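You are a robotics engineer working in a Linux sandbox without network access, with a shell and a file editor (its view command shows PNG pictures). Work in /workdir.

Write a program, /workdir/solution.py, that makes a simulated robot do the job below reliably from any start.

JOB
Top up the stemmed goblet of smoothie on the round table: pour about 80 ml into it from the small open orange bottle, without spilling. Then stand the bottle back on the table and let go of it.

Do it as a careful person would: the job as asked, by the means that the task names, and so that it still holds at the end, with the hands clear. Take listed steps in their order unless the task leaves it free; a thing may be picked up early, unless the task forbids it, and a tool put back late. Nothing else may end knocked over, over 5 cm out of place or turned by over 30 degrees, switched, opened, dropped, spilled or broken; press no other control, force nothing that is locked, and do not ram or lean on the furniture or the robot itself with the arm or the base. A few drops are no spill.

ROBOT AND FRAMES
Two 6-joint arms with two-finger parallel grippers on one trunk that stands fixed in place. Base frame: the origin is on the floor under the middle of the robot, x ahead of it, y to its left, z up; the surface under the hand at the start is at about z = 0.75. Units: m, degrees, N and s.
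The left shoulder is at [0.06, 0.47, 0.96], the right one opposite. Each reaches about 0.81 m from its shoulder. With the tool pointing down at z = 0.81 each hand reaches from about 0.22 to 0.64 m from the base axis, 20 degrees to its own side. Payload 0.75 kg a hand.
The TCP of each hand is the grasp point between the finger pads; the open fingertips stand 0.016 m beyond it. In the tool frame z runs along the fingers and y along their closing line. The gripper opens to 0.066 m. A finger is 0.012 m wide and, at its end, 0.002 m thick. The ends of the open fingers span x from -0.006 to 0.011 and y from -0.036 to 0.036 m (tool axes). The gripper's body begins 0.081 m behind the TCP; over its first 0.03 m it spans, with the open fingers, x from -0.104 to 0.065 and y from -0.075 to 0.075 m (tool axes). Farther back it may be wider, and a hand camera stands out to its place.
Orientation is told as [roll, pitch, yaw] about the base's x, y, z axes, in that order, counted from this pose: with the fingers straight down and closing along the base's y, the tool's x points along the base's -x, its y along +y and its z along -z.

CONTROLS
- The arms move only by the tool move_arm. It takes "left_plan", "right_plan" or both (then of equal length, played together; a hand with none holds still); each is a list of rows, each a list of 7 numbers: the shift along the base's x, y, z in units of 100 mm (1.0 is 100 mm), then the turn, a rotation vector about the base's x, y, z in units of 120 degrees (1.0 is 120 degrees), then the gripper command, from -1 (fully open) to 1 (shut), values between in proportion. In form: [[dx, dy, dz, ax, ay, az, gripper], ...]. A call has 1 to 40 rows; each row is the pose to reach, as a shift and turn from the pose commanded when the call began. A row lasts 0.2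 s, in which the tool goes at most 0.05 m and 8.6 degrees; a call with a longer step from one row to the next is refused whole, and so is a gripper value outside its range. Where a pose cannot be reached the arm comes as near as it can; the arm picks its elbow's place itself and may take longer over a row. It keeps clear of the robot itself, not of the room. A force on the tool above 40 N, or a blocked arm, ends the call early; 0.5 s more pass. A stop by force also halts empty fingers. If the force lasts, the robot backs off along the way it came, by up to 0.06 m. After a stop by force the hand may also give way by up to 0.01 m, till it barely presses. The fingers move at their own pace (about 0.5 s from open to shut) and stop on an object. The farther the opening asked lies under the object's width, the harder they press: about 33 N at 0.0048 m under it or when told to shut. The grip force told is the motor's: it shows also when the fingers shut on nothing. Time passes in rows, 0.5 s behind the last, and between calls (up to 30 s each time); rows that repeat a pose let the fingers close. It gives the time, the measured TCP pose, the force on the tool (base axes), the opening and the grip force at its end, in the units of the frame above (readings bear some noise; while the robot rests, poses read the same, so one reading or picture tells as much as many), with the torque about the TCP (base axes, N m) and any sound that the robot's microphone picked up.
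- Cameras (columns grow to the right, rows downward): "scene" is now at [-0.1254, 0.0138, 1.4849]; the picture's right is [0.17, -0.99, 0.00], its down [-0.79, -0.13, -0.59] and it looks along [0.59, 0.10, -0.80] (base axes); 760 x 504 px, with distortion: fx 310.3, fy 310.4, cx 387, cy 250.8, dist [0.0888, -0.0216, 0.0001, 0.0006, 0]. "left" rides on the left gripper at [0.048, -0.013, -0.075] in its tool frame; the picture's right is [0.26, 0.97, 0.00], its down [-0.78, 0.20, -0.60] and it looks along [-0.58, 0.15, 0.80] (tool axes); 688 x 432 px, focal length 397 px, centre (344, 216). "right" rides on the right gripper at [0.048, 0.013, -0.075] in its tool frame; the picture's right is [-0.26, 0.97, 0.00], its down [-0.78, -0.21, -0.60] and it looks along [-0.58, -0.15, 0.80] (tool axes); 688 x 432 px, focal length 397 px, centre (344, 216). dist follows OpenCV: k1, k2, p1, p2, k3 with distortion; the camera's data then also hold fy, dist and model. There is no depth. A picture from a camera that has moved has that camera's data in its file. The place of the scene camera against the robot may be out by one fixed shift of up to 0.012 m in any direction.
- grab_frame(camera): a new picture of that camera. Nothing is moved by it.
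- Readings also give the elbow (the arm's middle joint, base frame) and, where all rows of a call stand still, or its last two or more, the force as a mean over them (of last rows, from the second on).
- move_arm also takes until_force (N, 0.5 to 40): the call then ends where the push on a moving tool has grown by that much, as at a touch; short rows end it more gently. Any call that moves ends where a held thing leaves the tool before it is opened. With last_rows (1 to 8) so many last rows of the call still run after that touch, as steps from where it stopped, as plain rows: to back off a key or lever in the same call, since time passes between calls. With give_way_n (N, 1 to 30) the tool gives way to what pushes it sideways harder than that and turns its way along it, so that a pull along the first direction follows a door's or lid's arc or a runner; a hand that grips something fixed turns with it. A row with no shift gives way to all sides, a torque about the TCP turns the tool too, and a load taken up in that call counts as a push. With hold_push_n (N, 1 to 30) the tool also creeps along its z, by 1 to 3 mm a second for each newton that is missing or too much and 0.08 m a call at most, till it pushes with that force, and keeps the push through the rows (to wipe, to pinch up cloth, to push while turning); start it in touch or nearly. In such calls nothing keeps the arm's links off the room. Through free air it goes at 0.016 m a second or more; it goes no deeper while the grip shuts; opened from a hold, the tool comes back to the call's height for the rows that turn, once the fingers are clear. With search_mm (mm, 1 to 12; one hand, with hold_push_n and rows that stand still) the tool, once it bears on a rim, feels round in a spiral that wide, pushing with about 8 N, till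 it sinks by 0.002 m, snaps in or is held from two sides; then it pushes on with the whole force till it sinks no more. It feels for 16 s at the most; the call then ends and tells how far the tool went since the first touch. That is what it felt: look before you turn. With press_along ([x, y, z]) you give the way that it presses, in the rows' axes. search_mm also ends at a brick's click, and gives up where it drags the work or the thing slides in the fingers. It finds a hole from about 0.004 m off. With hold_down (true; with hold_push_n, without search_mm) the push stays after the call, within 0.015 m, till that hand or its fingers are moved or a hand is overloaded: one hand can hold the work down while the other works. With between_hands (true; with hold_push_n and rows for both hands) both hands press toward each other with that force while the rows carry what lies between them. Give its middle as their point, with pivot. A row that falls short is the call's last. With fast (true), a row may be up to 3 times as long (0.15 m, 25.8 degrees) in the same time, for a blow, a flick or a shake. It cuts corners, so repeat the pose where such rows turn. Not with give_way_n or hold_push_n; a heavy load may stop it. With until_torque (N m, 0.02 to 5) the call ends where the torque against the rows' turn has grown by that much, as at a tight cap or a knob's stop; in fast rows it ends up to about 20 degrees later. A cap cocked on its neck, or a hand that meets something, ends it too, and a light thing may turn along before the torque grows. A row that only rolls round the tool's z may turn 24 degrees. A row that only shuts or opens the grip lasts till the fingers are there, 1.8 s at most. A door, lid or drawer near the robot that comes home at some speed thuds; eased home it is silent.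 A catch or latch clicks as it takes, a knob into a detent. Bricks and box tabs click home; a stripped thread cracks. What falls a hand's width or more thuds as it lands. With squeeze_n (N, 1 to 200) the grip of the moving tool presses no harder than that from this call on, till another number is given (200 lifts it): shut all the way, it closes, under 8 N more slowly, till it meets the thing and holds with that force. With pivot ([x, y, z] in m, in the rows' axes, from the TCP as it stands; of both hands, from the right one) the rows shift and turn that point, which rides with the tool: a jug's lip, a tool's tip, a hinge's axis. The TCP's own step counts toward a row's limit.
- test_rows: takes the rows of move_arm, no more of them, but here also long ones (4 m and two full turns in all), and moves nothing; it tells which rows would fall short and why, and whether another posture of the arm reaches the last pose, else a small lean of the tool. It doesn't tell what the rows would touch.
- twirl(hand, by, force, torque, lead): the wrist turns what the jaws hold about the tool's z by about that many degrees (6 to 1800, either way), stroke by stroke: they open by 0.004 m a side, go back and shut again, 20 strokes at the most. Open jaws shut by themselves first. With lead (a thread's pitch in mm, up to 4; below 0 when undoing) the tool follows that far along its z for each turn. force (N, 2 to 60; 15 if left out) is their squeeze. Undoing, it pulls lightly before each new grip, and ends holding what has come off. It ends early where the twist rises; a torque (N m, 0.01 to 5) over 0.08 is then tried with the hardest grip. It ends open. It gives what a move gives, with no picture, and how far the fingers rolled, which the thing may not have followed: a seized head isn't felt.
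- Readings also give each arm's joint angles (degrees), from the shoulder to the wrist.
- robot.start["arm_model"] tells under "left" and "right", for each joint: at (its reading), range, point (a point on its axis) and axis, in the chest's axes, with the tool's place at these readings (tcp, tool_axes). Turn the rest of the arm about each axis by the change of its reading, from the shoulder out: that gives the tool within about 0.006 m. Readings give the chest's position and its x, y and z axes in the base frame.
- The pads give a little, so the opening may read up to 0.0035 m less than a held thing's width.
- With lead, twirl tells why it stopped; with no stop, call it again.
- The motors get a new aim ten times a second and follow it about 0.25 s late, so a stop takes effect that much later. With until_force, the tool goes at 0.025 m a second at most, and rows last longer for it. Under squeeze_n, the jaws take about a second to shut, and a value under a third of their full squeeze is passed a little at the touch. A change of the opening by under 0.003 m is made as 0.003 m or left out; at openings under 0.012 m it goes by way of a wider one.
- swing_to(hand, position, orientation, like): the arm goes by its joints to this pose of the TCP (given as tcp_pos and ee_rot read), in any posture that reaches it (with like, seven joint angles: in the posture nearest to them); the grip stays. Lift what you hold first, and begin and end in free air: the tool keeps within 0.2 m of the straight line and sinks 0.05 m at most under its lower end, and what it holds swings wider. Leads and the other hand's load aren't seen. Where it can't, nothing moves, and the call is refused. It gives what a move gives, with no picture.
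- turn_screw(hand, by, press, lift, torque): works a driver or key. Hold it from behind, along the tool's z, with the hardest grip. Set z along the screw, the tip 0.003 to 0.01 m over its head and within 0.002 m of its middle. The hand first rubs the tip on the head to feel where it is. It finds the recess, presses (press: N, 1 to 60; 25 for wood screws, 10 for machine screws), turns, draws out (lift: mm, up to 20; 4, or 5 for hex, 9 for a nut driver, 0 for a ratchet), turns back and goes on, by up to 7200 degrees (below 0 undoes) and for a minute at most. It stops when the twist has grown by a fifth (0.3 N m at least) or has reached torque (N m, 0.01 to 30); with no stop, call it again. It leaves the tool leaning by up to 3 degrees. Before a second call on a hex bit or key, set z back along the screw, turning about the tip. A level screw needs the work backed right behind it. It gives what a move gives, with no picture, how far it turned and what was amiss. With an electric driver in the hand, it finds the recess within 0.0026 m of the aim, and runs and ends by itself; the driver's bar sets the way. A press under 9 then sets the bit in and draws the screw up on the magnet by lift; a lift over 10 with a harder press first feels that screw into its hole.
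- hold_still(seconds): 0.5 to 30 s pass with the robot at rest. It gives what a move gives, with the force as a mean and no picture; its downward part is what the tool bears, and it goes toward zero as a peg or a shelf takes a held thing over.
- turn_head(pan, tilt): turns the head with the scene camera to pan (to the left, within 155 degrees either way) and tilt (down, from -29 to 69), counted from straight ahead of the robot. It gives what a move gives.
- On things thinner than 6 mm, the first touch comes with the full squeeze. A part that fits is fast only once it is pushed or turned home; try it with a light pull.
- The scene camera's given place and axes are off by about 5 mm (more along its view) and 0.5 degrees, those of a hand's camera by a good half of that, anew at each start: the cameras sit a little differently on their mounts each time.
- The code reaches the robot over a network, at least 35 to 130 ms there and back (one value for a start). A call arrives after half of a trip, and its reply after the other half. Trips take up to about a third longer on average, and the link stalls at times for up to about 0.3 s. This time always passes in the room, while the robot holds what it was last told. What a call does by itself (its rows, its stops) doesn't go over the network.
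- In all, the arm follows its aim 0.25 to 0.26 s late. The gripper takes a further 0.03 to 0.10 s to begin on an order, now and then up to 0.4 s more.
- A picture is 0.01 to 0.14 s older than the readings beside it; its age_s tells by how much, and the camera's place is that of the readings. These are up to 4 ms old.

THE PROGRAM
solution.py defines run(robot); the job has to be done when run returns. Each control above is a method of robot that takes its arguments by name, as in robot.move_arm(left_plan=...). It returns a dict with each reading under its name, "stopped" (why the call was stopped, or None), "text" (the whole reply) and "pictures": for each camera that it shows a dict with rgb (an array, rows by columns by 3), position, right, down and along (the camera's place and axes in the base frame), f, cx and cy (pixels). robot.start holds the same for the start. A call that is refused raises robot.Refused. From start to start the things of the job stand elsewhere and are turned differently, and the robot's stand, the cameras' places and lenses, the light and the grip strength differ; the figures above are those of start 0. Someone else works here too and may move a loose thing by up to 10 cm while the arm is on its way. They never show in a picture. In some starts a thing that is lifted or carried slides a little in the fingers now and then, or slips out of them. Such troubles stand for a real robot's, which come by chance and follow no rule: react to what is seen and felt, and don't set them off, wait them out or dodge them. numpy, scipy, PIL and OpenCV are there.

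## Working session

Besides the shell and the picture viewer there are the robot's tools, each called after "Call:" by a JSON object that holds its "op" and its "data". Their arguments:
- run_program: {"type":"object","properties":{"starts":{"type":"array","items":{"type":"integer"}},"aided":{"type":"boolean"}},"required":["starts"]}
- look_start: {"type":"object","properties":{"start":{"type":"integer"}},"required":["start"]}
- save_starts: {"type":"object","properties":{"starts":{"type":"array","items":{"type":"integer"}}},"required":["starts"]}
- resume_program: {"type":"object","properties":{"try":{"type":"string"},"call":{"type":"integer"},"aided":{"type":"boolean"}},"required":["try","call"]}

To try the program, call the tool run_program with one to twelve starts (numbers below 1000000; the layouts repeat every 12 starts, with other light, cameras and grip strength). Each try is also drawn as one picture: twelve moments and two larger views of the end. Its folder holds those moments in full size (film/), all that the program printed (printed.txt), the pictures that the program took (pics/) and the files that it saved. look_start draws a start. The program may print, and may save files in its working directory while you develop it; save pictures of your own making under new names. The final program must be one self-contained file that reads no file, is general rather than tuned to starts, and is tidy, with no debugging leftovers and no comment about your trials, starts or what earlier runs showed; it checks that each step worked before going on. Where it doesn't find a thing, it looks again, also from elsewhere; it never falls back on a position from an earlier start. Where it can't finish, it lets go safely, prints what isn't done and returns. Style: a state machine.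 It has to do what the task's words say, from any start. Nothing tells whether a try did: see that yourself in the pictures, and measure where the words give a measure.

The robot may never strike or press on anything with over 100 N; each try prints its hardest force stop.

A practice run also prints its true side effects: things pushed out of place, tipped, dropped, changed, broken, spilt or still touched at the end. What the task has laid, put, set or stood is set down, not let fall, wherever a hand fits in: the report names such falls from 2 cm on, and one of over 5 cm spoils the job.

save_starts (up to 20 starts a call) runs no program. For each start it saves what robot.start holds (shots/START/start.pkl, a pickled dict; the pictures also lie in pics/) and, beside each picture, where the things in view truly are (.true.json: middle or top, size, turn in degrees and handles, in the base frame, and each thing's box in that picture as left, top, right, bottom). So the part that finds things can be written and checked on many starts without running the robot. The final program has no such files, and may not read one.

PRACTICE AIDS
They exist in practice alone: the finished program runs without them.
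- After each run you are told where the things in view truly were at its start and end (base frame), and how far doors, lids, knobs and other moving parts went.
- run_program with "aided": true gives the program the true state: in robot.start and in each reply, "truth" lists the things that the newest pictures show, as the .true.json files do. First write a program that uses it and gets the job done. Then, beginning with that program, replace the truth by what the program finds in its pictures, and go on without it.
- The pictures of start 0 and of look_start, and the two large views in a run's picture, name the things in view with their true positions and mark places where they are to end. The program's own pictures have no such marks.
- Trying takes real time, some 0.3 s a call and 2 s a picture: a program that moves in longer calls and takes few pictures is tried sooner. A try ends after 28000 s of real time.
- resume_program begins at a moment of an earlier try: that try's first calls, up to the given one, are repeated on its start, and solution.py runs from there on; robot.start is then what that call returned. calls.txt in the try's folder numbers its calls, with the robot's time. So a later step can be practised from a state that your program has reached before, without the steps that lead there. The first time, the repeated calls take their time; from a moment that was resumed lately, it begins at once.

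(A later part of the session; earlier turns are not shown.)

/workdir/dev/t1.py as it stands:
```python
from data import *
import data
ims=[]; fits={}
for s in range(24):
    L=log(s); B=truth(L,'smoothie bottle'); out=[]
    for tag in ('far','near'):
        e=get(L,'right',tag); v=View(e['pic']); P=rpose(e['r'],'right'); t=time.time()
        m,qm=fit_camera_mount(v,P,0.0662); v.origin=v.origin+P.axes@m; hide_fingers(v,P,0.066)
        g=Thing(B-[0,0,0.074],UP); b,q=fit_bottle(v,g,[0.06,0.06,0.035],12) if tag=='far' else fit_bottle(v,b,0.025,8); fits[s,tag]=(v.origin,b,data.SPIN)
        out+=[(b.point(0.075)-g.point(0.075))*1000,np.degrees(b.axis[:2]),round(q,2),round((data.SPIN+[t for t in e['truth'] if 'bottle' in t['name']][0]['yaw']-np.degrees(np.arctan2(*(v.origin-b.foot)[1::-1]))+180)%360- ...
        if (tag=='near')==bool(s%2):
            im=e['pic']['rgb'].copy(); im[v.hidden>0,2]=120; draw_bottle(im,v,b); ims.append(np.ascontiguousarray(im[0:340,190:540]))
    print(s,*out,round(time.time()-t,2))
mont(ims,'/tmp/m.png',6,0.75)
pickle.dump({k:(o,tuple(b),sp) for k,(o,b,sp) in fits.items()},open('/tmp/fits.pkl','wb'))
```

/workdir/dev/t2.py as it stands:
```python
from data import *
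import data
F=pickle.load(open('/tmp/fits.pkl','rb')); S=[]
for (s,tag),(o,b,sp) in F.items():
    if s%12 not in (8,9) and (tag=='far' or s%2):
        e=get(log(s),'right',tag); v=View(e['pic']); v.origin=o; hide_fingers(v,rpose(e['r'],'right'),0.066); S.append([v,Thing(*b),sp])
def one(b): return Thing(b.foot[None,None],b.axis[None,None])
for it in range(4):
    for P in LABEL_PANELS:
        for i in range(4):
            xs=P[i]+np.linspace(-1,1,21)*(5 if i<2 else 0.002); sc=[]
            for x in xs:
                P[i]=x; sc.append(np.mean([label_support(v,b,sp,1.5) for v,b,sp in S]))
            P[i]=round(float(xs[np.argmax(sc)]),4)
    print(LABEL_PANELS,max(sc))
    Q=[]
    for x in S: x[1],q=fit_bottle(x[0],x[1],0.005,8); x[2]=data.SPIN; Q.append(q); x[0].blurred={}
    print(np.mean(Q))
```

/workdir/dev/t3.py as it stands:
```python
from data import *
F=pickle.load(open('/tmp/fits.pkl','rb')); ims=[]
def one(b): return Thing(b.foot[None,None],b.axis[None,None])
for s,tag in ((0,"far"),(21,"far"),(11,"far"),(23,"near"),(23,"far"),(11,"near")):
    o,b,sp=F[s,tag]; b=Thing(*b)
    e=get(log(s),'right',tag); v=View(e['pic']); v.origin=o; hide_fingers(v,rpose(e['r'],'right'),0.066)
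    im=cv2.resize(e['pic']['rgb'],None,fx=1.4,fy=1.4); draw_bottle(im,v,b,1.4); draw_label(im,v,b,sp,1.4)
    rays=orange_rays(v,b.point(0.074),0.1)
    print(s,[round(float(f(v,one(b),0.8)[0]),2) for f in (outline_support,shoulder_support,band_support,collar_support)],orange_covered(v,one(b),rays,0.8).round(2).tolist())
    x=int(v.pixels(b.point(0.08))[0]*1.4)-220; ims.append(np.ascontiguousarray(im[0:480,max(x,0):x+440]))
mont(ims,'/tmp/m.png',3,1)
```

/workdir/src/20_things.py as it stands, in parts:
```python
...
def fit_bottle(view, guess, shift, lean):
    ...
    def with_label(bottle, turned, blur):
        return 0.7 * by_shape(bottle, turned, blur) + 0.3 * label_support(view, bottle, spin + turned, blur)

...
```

View /tmp/m.png

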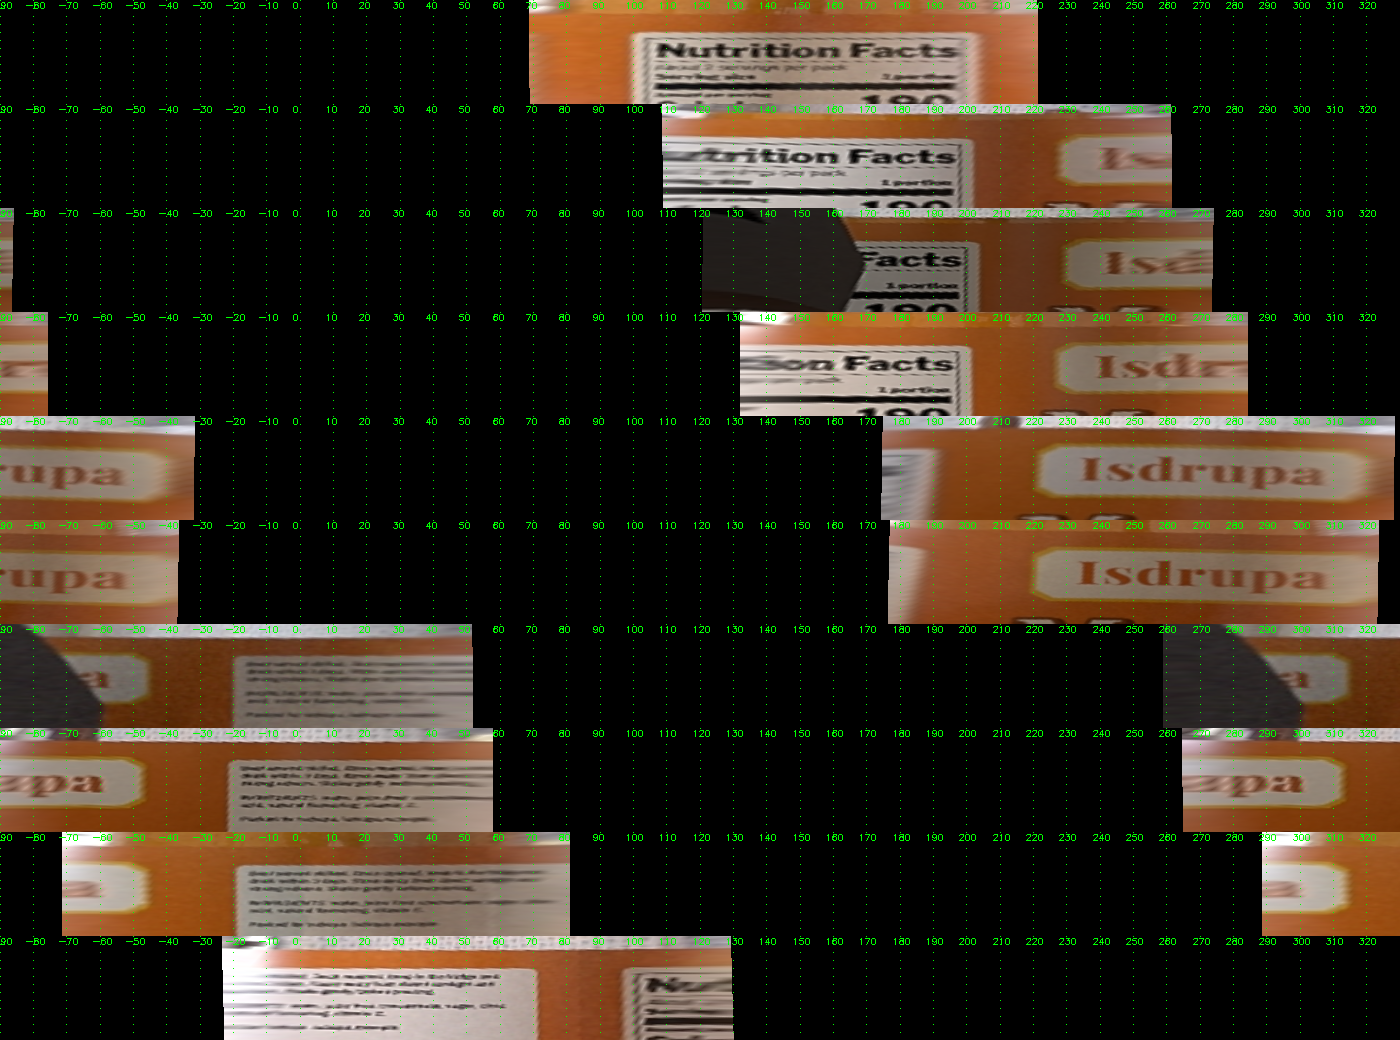

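```bash
cd /workdir; sed -i 's/^LABEL_PANELS = .*/LABEL_PANELS = [[-22, 78, 0.0172, 0.0774], [102, 202, 0.0172, 0.0774], [228, 312, 0.0636, 0.0774]]  # angles, heights/' src/00_head.py; sed -i 's/0.7 \* by_shape(bottle, turned, blur) + 0.3/0.55 * by_shape(bottle, turned, blur) + 0.45/' src/20_things.py;  python3 dev/t1.py; python3 dev/t2.py | tail -2; python3 dev/t3.py >/dev/null
```

```text
0 [-9.9  2.1  2.6] [1.9 1.6] 0.64 -124 || [-10.5   0.8   2.8] [1.7 0.9] 0.59 -1 || 1.5
1 [ -7.8   9.6 -10. ] [4.4 1.6] 0.55 -1 || [-11.   10.9  -8.4] [4.6 1. ] 0.52 -3 || 1.47
2 [-11.4  11.   14.4] [ 1.9 -2.1] 0.56 -3 || [-13.9   9.4  13.7] [ 1.5 -3.2] 0.55 -3 || 1.52
3 [-9.5  8.5  5.2] [-1.2  3.5] 0.57 -2 || [-6.2  9.6  8.2] [-3.5  1.2] 0.51 0 || 1.52
4 [3.6 0.7 4.1] [1.5 0.1] 0.58 -2 || [ 2.1 -1.1  4.8] [ 0.5 -0.3] 0.56 0 || 1.55
5 [ -2.4   4.6 -10. ] [-0.4  2.8] 0.59 -6 || [-4.7  1.  -7.9] [-0.6  3.5] 0.54 -2 || 1.59
6 [-2.8  4.9 -6.5] [2.5 1.8] 0.57 0 || [-3.3  4.8 -3.3] [1.  0.7] 0.55 1 || 1.58
7 [1.  1.5 1.4] [ 2.2 -0.2] 0.59 -2 || [1.7 3.5 2. ] [ 0.4 -1. ] 0.55 0 || 1.55
8 [ 0.9 21.9 -7.7] [-4.7  3.6] 0.35 26 || [ 0.8 36.9 -3.7] [-1.8  0.6] 0.35 -47 || 1.63
9 [ 26.6 -30.3  12.2] [ 3.4 -4.3] 0.59 5 || [ 27.9 -31.1  13.7] [ 1.1 -4.5] 0.43 8 || 1.5
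10 [-17.3  15.8   9.4] [-0.9  0.5] 0.55 -3 || [-19.6  12.2   8.9] [-1.3 -0.1] 0.48 120 || 1.63
11 [ 8.3  8.  -1. ] [-3.4 -1.9] 0.43 -114 || [ 2.   2.9 -4. ] [-0.6  2.6] 0.54 5 || 1.56
12 [-9.1  3.1  2.4] [2.1 1.2] 0.61 1 || [-10.    1.2   3.1] [2.  0.8] 0.59 0 || 1.57
13 [ -8.9   8.5 -11.1] [4.8 2.9] 0.57 -1 || [-11.3  10.3  -8.7] [4.9 1.8] 0.56 -2 || 1.5
14 [-11.2  11.1  13.9] [ 1.4 -2.3] 0.55 -3 || [-12.8   9.3  13.3] [ 1.7 -2.6] 0.55 -2 || 1.53
15 [-9.6  8.8  2.9] [-2.1  3.5] 0.58 -1 || [-6.2  9.7  7.4] [-3.8  1.6] 0.54 0 || 1.52
16 [ 3.1 -0.1  3.6] [1.3 0. ] 0.56 -1 || [3.9 1.3 6.2] [-0.4 -1.5] 0.54 1 || 1.59
17 [  0.7   7.9 -11.9] [-1.6  3.8] 0.58 -2 || [-4.9  5.6 -6.3] [-0.4  1.5] 0.52 -7 || 1.61
18 [-5.4  0.8 -5.3] [2.3 2.1] 0.57 0 || [-3.7  4.3 -2.9] [1.  0.4] 0.51 -123 || 1.55
19 [ 2.4  1.6 -0.9] [1.8 0.3] 0.59 -1 || [2.1 2.8 1.2] [ 0.9 -0.8] 0.54 0 || 1.58
20 [  7.8  53.3 -12.4] [0.4 7.1] 0.34 166 || [-2.6 44.4 -3.3] [-0.4  5.6] 0.31 -7 || 1.62
21 [ 18.7 -35.7  14.1] [-2.4 -7.2] 0.47 5 || [ 35.8 -25.9  19.7] [-2.8 -7.4] 0.42 -128 || 1.6
22 [-16.4  15.9  10. ] [-1.1  0.3] 0.52 122 || [-20.1  11.9   8.1] [-1.3  0.1] 0.46 120 || 1.57
23 [-1.5 -0.1 -6.5] [0.5 4.6] 0.57 2 || [ 9.2  9.2 -3.4] [-1.2  2.1] 0.54 6 || 1.55
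[[-22.0, 79.0, 0.017, 0.0776], [102.0, 202.0, 0.017, 0.0774], [228.0, 312.5, 0.0634, 0.0774]] 0.47444512808677425
0.5654487682863203
```

```bash
cd /workdir && ls -la . src dev runs | head -100 && cat src/00_head.py
```

```text
.:
total 40
drwxr-xr-x  8 agent agent 4096 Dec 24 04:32 .
drwxr-xr-x 22 root  root  4096 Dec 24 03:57 ..
drwxr-xr-x  2 agent agent 4096 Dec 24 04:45 dev
drwxr-xr-x  2 agent agent 4096 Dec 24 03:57 pics
drwxr-xr-x 35 agent agent 4096 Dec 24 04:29 runs
drwxr-xr-x 22 agent agent 4096 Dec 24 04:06 shots
-rw-r--r--  1 agent agent 6721 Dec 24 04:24 solution.py
drwxr-xr-x  2 agent agent 4096 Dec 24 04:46 src
drwxr-xr-x  3 agent agent 4096 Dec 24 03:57 start0

dev:
total 72
drwxr-xr-x 2 agent agent 4096 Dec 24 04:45 .
drwxr-xr-x 8 agent agent 4096 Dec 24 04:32 ..
-rw-r--r-- 1 agent agent 1074 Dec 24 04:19 a1.py
-rw-r--r-- 1 agent agent 1192 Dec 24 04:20 a2.py
-rw-r--r-- 1 agent agent  561 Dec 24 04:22 a3.py
-rw-r--r-- 1 agent agent  812 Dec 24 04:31 a4.py
-rw-r--r-- 1 agent agent 1476 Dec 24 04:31 a5.py
-rw-r--r-- 1 agent agent 4773 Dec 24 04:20 base0.py
-rw-r--r-- 1 agent agent 1507 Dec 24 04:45 data.py
-rw-r--r-- 1 agent agent 3126 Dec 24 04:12 exp1.py
-rw-r--r-- 1 agent agent 1948 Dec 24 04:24 exp2.py
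-rw-r--r-- 1 agent agent  871 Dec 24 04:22 exp3.py
-rw-r--r-- 1 agent agent  561 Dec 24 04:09 mont.py
-rw-r--r-- 1 agent agent 1050 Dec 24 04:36 t1.py
-rw-r--r-- 1 agent agent  833 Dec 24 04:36 t2.py
-rw-r--r-- 1 agent agent  808 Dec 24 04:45 t3.py
-rw-r--r-- 1 agent agent  840 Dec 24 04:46 t4.py

runs:
total 140
drwxr-xr-x 35 agent agent 4096 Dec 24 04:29 .
drwxr-xr-x  8 agent agent 4096 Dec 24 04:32 ..
drwxr-xr-x  4 agent agent 4096 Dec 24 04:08 002_start0
drwxr-xr-x  4 agent agent 4096 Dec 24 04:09 003_start1
drwxr-xr-x  4 agent agent 4096 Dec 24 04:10 004_start1
drwxr-xr-x  4 agent agent 4096 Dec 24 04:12 005_start1
drwxr-xr-x  4 agent agent 4096 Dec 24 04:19 006_start1
drwxr-xr-x  4 agent agent 4096 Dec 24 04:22 007_start0
drwxr-xr-x  4 agent agent 4096 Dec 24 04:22 007_start5
drwxr-xr-x  4 agent agent 4096 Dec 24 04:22 007_start8
drwxr-xr-x  4 agent agent 4096 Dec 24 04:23 008_start8
drwxr-xr-x  4 agent agent 4096 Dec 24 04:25 009_start0
drwxr-xr-x  4 agent agent 4096 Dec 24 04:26 009_start1
drwxr-xr-x  4 agent agent 4096 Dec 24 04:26 009_start10
drwxr-xr-x  4 agent agent 4096 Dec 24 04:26 009_start11
drwxr-xr-x  4 agent agent 4096 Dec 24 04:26 009_start2
drwxr-xr-x  4 agent agent 4096 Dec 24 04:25 009_start3
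drwxr-xr-x  4 agent agent 4096 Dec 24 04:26 009_start4
drwxr-xr-x  4 agent agent 4096 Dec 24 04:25 009_start5
drwxr-xr-x  4 agent agent 4096 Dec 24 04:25 009_start6
drwxr-xr-x  4 agent agent 4096 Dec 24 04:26 009_start7
drwxr-xr-x  4 agent agent 4096 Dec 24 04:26 009_start8
drwxr-xr-x  4 agent agent 4096 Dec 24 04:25 009_start9
drwxr-xr-x  4 agent agent 4096 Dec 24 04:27 010_start12
drwxr-xr-x  4 agent agent 4096 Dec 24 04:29 010_start13
drwxr-xr-x  4 agent agent 4096 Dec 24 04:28 010_start14
drwxr-xr-x  4 agent agent 4096 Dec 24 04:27 010_start15
drwxr-xr-x  4 agent agent 4096 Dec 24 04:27 010_start16
drwxr-xr-x  4 agent agent 4096 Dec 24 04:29 010_start17
drwxr-xr-x  4 agent agent 4096 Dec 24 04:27 010_start18
drwxr-xr-x  4 agent agent 4096 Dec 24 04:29 010_start19
drwxr-xr-x  4 agent agent 4096 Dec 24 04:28 010_start20
drwxr-xr-x  4 agent agent 4096 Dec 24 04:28 010_start21
drwxr-xr-x  4 agent agent 4096 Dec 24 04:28 010_start22
drwxr-xr-x  4 agent agent 4096 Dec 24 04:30 010_start23

src:
total 32
drwxr-xr-x 2 agent agent 4096 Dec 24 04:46 .
drwxr-xr-x 8 agent agent 4096 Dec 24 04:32 ..
-rw-r--r-- 1 agent agent 3292 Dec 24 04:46 00_head.py
-rw-r--r-- 1 agent agent 9000 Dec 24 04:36 10_view.py
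-rw-r--r-- 1 agent agent 5829 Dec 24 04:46 20_things.py
"""Top up the goblet with about 80 ml from the bottle, then stand the bottle back.

The right hand takes the bottle from the side, guided by its own camera, and
pours by rolling its wrist. The left hand only carries a camera: it lines the
bottle's lip up with the goblet and reads the level of the smoothie.
Lengths are in metres, angles in degrees, volumes in millilitres.
"""
import warnings
from collections import namedtuple

import cv2
import numpy as np
from scipy.spatial.transform import Rotation

UP = np.array([0.0, 0.0, 1.0])
TABLE_Z = 0.75

# The robot.
SHOULDER = {"left": np.array([0.06, 0.47, 0.96]), "right": np.array([0.06, -0.47, 0.96])}
UPPER_ARM, FOREARM, HAND, ELBOW_OFFSET = 0.3059, 0.3, 0.2, 11.31
FINGERS_DOWN = np.diag([-1.0, 1.0, -1.0])
FINGER_FACE = np.array([[0.0175, -0.014], [0.0075, 0.016], [-0.0024, 0.016], [-0.0057, -0.006]])  # tool x, z

# The bottle: heights above its foot, and radii.
BOTTLE_HEIGHTS = [0.0, 0.005, 0.085, 0.0935, 0.108, 0.122, 0.126, 0.148]
BOTTLE_RADII = [0.024, 0.028, 0.028, 0.0265, 0.0214, 0.0167, 0.0165, 0.0165]
BOTTLE_TOP, BOTTLE_RADIUS, LIP_RADIUS = 0.148, 0.028, 0.016
LABEL_TOP, BAND_HEIGHT, BAND_WIDTH = 0.083, 0.0803, 0.0056
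LABEL_PANELS = [[-22, 78, 0.0172, 0.0774], [102, 202, 0.0172, 0.0774], [228, 312, 0.0636, 0.0774]]  # angles, heights
COLLAR_HEIGHT, COLLAR_RADIUS = 0.1322, 0.0195

# The goblet: heights above its foot, and radii.
GOBLET_TOP, RIM_RADIUS, FOOT_RADIUS, GOBLET_RADIUS = 0.170, 0.032, 0.033, 0.041
BOWL_HEIGHTS = [0.055, 0.06, 0.07, 0.08, 0.09, 0.10, 0.11, 0.12, 0.13, 0.15, 0.17]
BOWL_RADII = [0.0, 0.015, 0.027, 0.034, 0.0375, 0.039, 0.039, 0.0385, 0.0375, 0.035, 0.031]


# ---------------------------------------------------------------- geometry

def unit(v):
    return v / np.maximum(np.linalg.norm(v, axis=-1, keepdims=True), 1e-12)


def dot(a, b):
    return np.sum(a * b, axis=-1, keepdims=True)


def flat(v):
    return v * [1.0, 1.0, 0.0]


def angle_between(a, b):
    return float(np.degrees(np.arccos(np.clip(unit(a) @ unit(b), -1, 1))))


def turn(axis, degrees):
    return Rotation.from_euler(axis, degrees, degrees=True).as_matrix()


def turn_onto(a, b):
    """The shortest rotation that takes direction a to direction b."""
    return Rotation.from_rotvec(unit(np.cross(a, b)) * angle_between(a, b), degrees=True).as_matrix()


def rotation_vector(matrix):
    return Rotation.from_matrix(matrix).as_rotvec(degrees=True)


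def euler_angles(order, matrix):
    with warnings.catch_warnings():
        warnings.simplefilter("ignore")  # at gimbal lock any of the solutions will do
        return Rotation.from_matrix(matrix).as_euler(order, degrees=True)


class Pose(namedtuple("Pose", "at axes")):
    """A tool pose: the TCP, and the tool's axes as columns."""

    def shifted(self, by):
        return Pose(self.at + by, self.axes)


class Thing(namedtuple("Thing", "foot axis")):
    """A round thing: the middle of its foot and its axis. Both may be stacks of guesses."""

    def point(self, height):
        return self.foot + height * self.axis

    def seen_from(self, pose):
        return Thing((self.foot - pose.at) @ pose.axes, self.axis @ pose.axes)

    def carried_by(self, pose):
        return Thing(pose.at + self.foot @ pose.axes.T, self.axis @ pose.axes.T)
```

```bash
cd /workdir && cat src/10_view.py src/20_things.py
```

```text
# ---------------------------------------------------------------- pictures

LIGHT, YELLOW, RED = 0, 1, 2


class View:
    """A picture with its camera. Colours are logarithms (G, G/B, R/G), so that their
    differences don't depend on exposure or colour cast; hidden places read as NaN."""

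    def __init__(self, picture):
        self.origin = np.array(picture["position"], float)
        self.axes = np.array([picture[key] for key in ("right", "down", "along")], float)
        self.focal = np.array([picture["f"], picture.get("fy", picture["f"])])
        self.centre = np.array([picture["cx"], picture["cy"]]) - 0.5
        self.distortion = picture.get("dist")
        red, green, blue = np.log(np.asarray(picture["rgb"], np.float32) + 12).transpose(2, 0, 1)
        self.colours = np.dstack([green, green - blue, red - green])
        self.usual = np.median(self.colours[::4, ::4], axis=(0, 1))
        self.hidden = np.zeros(green.shape, np.uint8)
        self.blurred = {}

    def pixels(self, points):
        local = (points - self.origin) @ self.axes.T
        depth = np.maximum(local[..., 2], 1e-3)
        x, y = local[..., 0] / depth, local[..., 1] / depth
        if self.distortion is not None:
            k1, k2, p1, p2, k3 = self.distortion
            r2 = np.minimum(x * x + y * y, 3.0)
            gain = 1 + r2 * (k1 + r2 * (k2 + r2 * k3))
            x, y = (x * gain + 2 * p1 * x * y + p2 * (r2 + 2 * x * x),
                    y * gain + 2 * p2 * x * y + p1 * (r2 + 2 * y * y))
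        return np.stack([x, y], axis=-1) * self.focal + self.centre

    def hide(self, points):
        """Leave out what lies within the outline of these points."""
        hull = cv2.convexHull(np.clip(self.pixels(points), -5000, 5000).astype(np.int32).reshape(-1, 2))
        cv2.fillConvexPoly(self.hidden, hull, 1)
        cv2.polylines(self.hidden, [hull], True, 1, 7)
        self.blurred = {}

    def colour(self, points, blur):
        if blur not in self.blurred:
            shown = (1.0 - self.hidden[..., None]).astype(np.float32)
            weight = cv2.GaussianBlur(shown, (0, 0), blur)[..., None]
            image = cv2.GaussianBlur(self.colours * shown, (0, 0), blur) / np.maximum(weight, 1e-6)
            image[self.hidden > 0] = np.nan
            self.blurred[blur] = image
        where = np.clip(self.pixels(points), -9, 9999).astype(np.float32)
        values = cv2.remap(self.blurred[blur], where.reshape(-1, where.shape[-2], 2), None, cv2.INTER_LINEAR,
                           borderMode=cv2.BORDER_CONSTANT, borderValue=(np.nan,) * 3)
        return values.reshape(points.shape)

    def sides(self, points, tangents, blur, gap=0.0):
        """The colours to the left and right of a curve, facing along its tangents."""
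        rays = points - self.origin
        reach = gap + (1.0 + 1.2 * blur) * np.sqrt(dot(rays, rays)) / self.focal[0]
        step = unit(np.cross(tangents, rays)) * reach
        return self.colour(points + step, blur), self.colour(points - step, blur)

    def facing(self, thing):
        """Directions square to a thing's axis: toward the camera, and to the camera's right."""
        toward = self.origin - thing.foot
        toward = toward - dot(toward, thing.axis) * thing.axis
        return unit(toward), np.cross(thing.axis, unit(toward)), np.sqrt(dot(toward, toward))

    def ring(self, thing, height, radius, angles):
        """Points and tangents of a circle round a thing; angle 0 is nearest to the camera."""
        toward, right, _ = self.facing(thing)
        cos, sin = np.cos(np.radians(angles))[:, None], np.sin(np.radians(angles))[:, None]
        return thing.point(height) + radius * (cos * toward + sin * right), cos * right - sin * toward

    def flanks(self, thing, heights, radii):
        """Points and tangents of a thing's two side outlines, with its inside to their left."""
        toward, right, distance = self.facing(thing)
        slopes = np.gradient(radii, heights)[:, None]
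        heights, radii = heights[:, None], radii[:, None]
        above = dot(self.origin - thing.foot, thing.axis) - heights
        cos = np.clip((radii + slopes * above) / distance, -0.99, 0.99)
        points, tangents = [], []
        for side in (1, -1):
            outward = cos * toward + side * np.sqrt(1 - cos ** 2) * right
            points.append(thing.point(heights) + radii * outward)
            tangents.append(side * (thing.axis + slopes * outward))
        return np.concatenate(points, axis=-2), np.concatenate(tangents, axis=-2)


def support(contrast, scale, unseen=0.0):
    """How well a curve's contrasts bear a guess out, from -1 to 1."""
    return np.mean(np.nan_to_num(contrast / (np.abs(contrast) + scale), nan=unseen), axis=-1)


def best_fit(score, spread, blurs, groups=4, rounds=25, crowd=32):
    """Maximise score(offsets, blur) within +-spread, from coarse to fine. Separate groups of guesses
    evolve side by side (differential evolution), so that one false edge can't draw them all."""
    random = np.random.default_rng(0)
    spread = np.asarray(spread, float)
    group = np.arange(groups)[:, None]
    offsets = random.triangular(-1, 0, 1, (groups, 10 * crowd, len(spread))) * spread
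    for blur in blurs:
        scores = score(offsets.reshape(-1, len(spread)), blur).reshape(groups, -1)
        for done in range(rounds):
            order = np.argsort(-scores)[:, :crowd]
            offsets, scores = offsets[group, order], scores[group, order]
            a, b = offsets[group, random.integers(crowd, size=(2, groups, crowd))]
            leaders = offsets[group, random.integers(crowd // 4, size=(groups, crowd))]
            trials = offsets + random.uniform(0.4, 1.0, (groups, crowd, 1)) * (leaders - offsets + a - b)
            if done < 3:
                trials += random.normal(0, 0.01 * blur, trials.shape) * spread
            trials = np.clip(trials, -spread, spread)
            results = score(trials.reshape(-1, len(spread)), blur).reshape(groups, -1)
            better = results > scores
            if done == 0:
                better[:, crowd // 4:] = True
            offsets[better], scores[better] = trials[better], results[better]
    return offsets.reshape(-1, len(spread))[np.argmax(scores)], float(np.max(scores))


def varied(thing, offsets, pivot):
    """A thing shifted by offsets[0:3] and leant by offsets[3:5] about the point at height pivot."""
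    across = unit(np.cross(thing.axis, np.eye(3)[np.argmin(np.abs(thing.axis))]))
    lean = np.radians(offsets[..., 3:5]) @ np.array([across, np.cross(thing.axis, across)])
    axis = unit(thing.axis + lean)
    return Thing(thing.point(pivot) + offsets[..., :3] - pivot * axis, axis)


def fit_roughly(score, guess, pivot, shift, lean, extra=0.0):
    """The pose near a guess, and one more number within +-extra, that maximise score(thing, number, blur)."""
    offsets, _ = best_fit(lambda tried, blur: score(varied(guess, tried[:, None], pivot), tried[:, None, 5:], blur),
                          [*np.broadcast_to(shift, 3), lean, lean, extra], (4.0, 2.0), groups=8)
    return varied(guess, offsets, pivot), offsets[5]


def fit_finely(score, guess, pivot, eye, lean, extra=0.0):
    """As fit_roughly, for a guess that is off mainly along the line of sight; gives the score too."""
    sight = guess.point(pivot) - eye
    stretch = np.diag([0.003, 0.003, 0.003, lean, lean, extra])
    stretch[:3, :3] += 0.15 * np.outer(unit(sight), sight)

    def stretched(tried, blur):
        tried = tried[:, None] @ stretch
        return score(varied(guess, tried, pivot), tried[..., 5:], blur)

    offsets, quality = best_fit(stretched, np.ones(6), (3.0, 1.5, 0.8), groups=5)
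    offsets = offsets @ stretch
    return varied(guess, offsets, pivot), offsets[5], quality


def finger_face(side, opening):
    return np.insert(FINGER_FACE, 1, side * opening / 2, axis=1)


def hide_fingers(view, pose, opening):
    for side in (1, -1):
        face = finger_face(side, opening)
        face[[0, 3]] += (face[[0, 3]] - face[[1, 2]]) * [[1.3], [2.2]]
        back = face + np.outer([0.025, 0.002, 0.002, 0.025], [0, side, 0])
        view.hide(pose.at + np.vstack([face, back]) @ pose.axes.T)


def fit_camera_mount(view, pose, opening):
    """How far a hand camera sits off its told place (tool axes), by where the fingertips show."""
    points, tangents = [], []
    for side in (1, -1):
        face = finger_face(side, opening)[::side]
        for a, b in zip(face, face[1:]):
            points += [a + share * (b - a) for share in np.linspace(0.1, 0.9, 9)]
            tangents += [b - a] * 9
    points, tangents = np.array(points), np.array(tangents) @ pose.axes.T

    def score(offsets, blur):
        inside, outside = view.sides(pose.at + (points - offsets[:, None]) @ pose.axes.T, tangents, blur)
        return support((outside - inside) @ [1.0, 0.0, 1.0], 0.6) - 1000 * np.sum(offsets ** 2, axis=1)

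    return best_fit(score, [0.008] * 3, (2.0, 0.8), rounds=15)


# ---------------------------------------------------------------- the things in the pictures

def bottle_radius(heights):
    return np.interp(heights, BOTTLE_HEIGHTS, BOTTLE_RADII)


def orange_rays(view, middle, within, count=120):
    """Sight lines through the borders of the orange patches round a point."""
    yellow = cv2.GaussianBlur(view.colours[..., YELLOW], (0, 0), 1.0) - view.usual[YELLOW]
    red = cv2.GaussianBlur(view.colours[..., RED], (0, 0), 1.0) - view.usual[RED]
    patches = ((yellow > 0.35) & (yellow > 0.15 + 0.6 * red) & (view.hidden == 0)).astype(np.uint8)
    patches = cv2.morphologyEx(patches, cv2.MORPH_OPEN, np.ones((3, 3), np.uint8))
    rows, columns = np.nonzero(patches > cv2.erode(patches, np.ones((5, 5), np.uint8)))
    rays = unit(np.c_[(np.c_[columns, rows] - view.centre) / view.focal, np.ones(len(rows))] @ view.axes)
    rays = rays[np.linalg.norm(np.cross(rays, middle - view.origin), axis=1) < within]
    return np.random.default_rng(0).permutation(rays)[:count]


def orange_covered(view, bottle, rays, blur):
    """The share of these sight lines that meet the bottle."""
    if len(rays) == 0:
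        return np.zeros(len(bottle.foot))
    start = view.origin - bottle.foot
    rise, level = dot(rays, bottle.axis), dot(start, bottle.axis)
    along = (rise * level - dot(rays, start)) / np.maximum(1 - rise ** 2, 1e-6)
    height = (level + along * rise)[..., 0]
    off = np.abs(dot(start, unit(np.cross(rays, bottle.axis))))[..., 0]
    beyond = np.maximum(off - BOTTLE_RADIUS, np.abs(height - BOTTLE_TOP / 2) - 0.7 * BOTTLE_TOP)
    return np.mean(1 / (1 + np.maximum(beyond, 0) / (0.001 * blur)), axis=-1)


def outline_support(view, bottle, blur):
    heights = np.linspace(0.008, LABEL_TOP, 20)
    inside, outside = view.sides(*view.flanks(bottle, heights, bottle_radius(heights)), blur)
    change = inside - outside
    change[..., YELLOW] = np.maximum(change[..., YELLOW], -0.15)
    clean = np.clip((view.usual[YELLOW] + 0.6 - outside[..., YELLOW]) / 0.3, 0, 1)
    return support(clean * np.sqrt(change ** 2 @ [0.5, 1.0, 1.0]), 0.15, unseen=0.35 / blur)


def shoulder_support(view, bottle, blur):
    heights = np.linspace(0.088, 0.122, 10)
    points, tangents = view.flanks(bottle, heights, bottle_radius(heights))
    change = view.colour(points, blur) - view.sides(points, tangents, blur)[1]
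    return support(np.linalg.norm(change, axis=-1), 0.15, unseen=0.25 / blur)


def band_support(view, bottle, blur):
    """The orange band along the label's top."""
    toward, right, distance = view.facing(bottle)
    arc = np.arccos(np.minimum(BOTTLE_RADIUS / distance, 1)) * np.linspace(-0.8, 0.8, 15)[:, None]
    points = bottle.point(BAND_HEIGHT) + BOTTLE_RADIUS * (np.cos(arc) * toward + np.sin(arc) * right)
    below, low, high, above = (view.colour(points + rise * BAND_WIDTH * bottle.axis, blur)[..., YELLOW]
                               for rise in (-0.7, -0.3, 0.3, 0.7))
    return (support((low + high) / 2 - view.usual[YELLOW] - 0.15, 0.3, unseen=0.15 / blur)
            + support(np.maximum(low - below, 0) + np.maximum(high - above, 0), 0.5, unseen=0.15 / blur)) / 2


def collar_support(view, bottle, blur, arc=88):
    points, tangents = view.ring(bottle, COLLAR_HEIGHT, COLLAR_RADIUS, np.linspace(-arc, arc, 26))
    beside = np.maximum(*view.sides(points, tangents, blur, gap=0.0012))
    return support((view.colour(points, blur) - beside)[..., YELLOW], 0.3, unseen=0.2 / blur)


def label_support(view, bottle, spin, blur):
    """The borders of the label's white panels, with the label's angle spin facing the camera."""
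    places, ways = [], []
    for left, right, low, high in LABEL_PANELS:
        corners = np.array([[left, low], [right, low], [right, high], [left, high], [left, low]])
        for a, b in zip(corners, corners[1:]):
            count = 8 if a[1] == b[1] else int((high - low) / 0.005)
            places += [a + (b - a) * (i + 1) / (count + 1) for i in range(count)]
            ways += [np.sign(b - a)] * count
    places, ways = np.array(places), np.array(ways)
    toward, right, _ = view.facing(bottle)
    angles = np.radians(places[:, :1] - spin)
    outward = np.cos(angles) * toward + np.sin(angles) * right
    points = bottle.point(places[:, 1:]) + BOTTLE_RADIUS * outward
    inside, outside = view.sides(points, ways[:, :1] * np.cross(bottle.axis, outward) + ways[:, 1:] * bottle.axis, blur)
    change = (outside - inside) @ [0.0, 1.0, 1.0]
    weight = np.clip(dot(outward, unit(view.origin - points))[..., 0] / 0.5, 0, 1) * np.isfinite(change)
    return np.nansum(weight * change / (np.abs(change) + 0.7), axis=-1) / (weight.sum(axis=-1) + 5)


def fit_bottle(view, guess, shift, lean):
    """The bottle near a guess in a close view from the side, and how well it fits."""
    rays = orange_rays(view, guess.point(BOTTLE_TOP / 2), BOTTLE_TOP / 2 + np.max(shift) / 2)

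    def by_shape(bottle, _, blur):
        leaning = np.linalg.norm(bottle.axis[:, 0] - guess.axis, axis=-1) / np.radians(lean)
        return (0.3 * outline_support(view, bottle, blur) + 0.1 * shoulder_support(view, bottle, blur)
                + 0.2 * band_support(view, bottle, blur) + 0.2 * collar_support(view, bottle, blur)
                + 0.2 * orange_covered(view, bottle, rays, blur) - 0.015 * leaning ** 2)

    def with_label(bottle, turned, blur):
        return 0.55 * by_shape(bottle, turned, blur) + 0.45 * label_support(view, bottle, spin + turned, blur)

    rough, _ = fit_roughly(by_shape, guess, LABEL_TOP, shift, lean)
    spins = np.arange(0.0, 360.0, 3.0)
    spin = spins[np.argmax(label_support(view, rough, spins[:, None, None], 6.0))]
    bottle, turned, quality = fit_finely(with_label, rough, LABEL_TOP, view.origin, 6.0, 20.0)
    global SPIN; SPIN = spin + turned
    return bottle, quality
```

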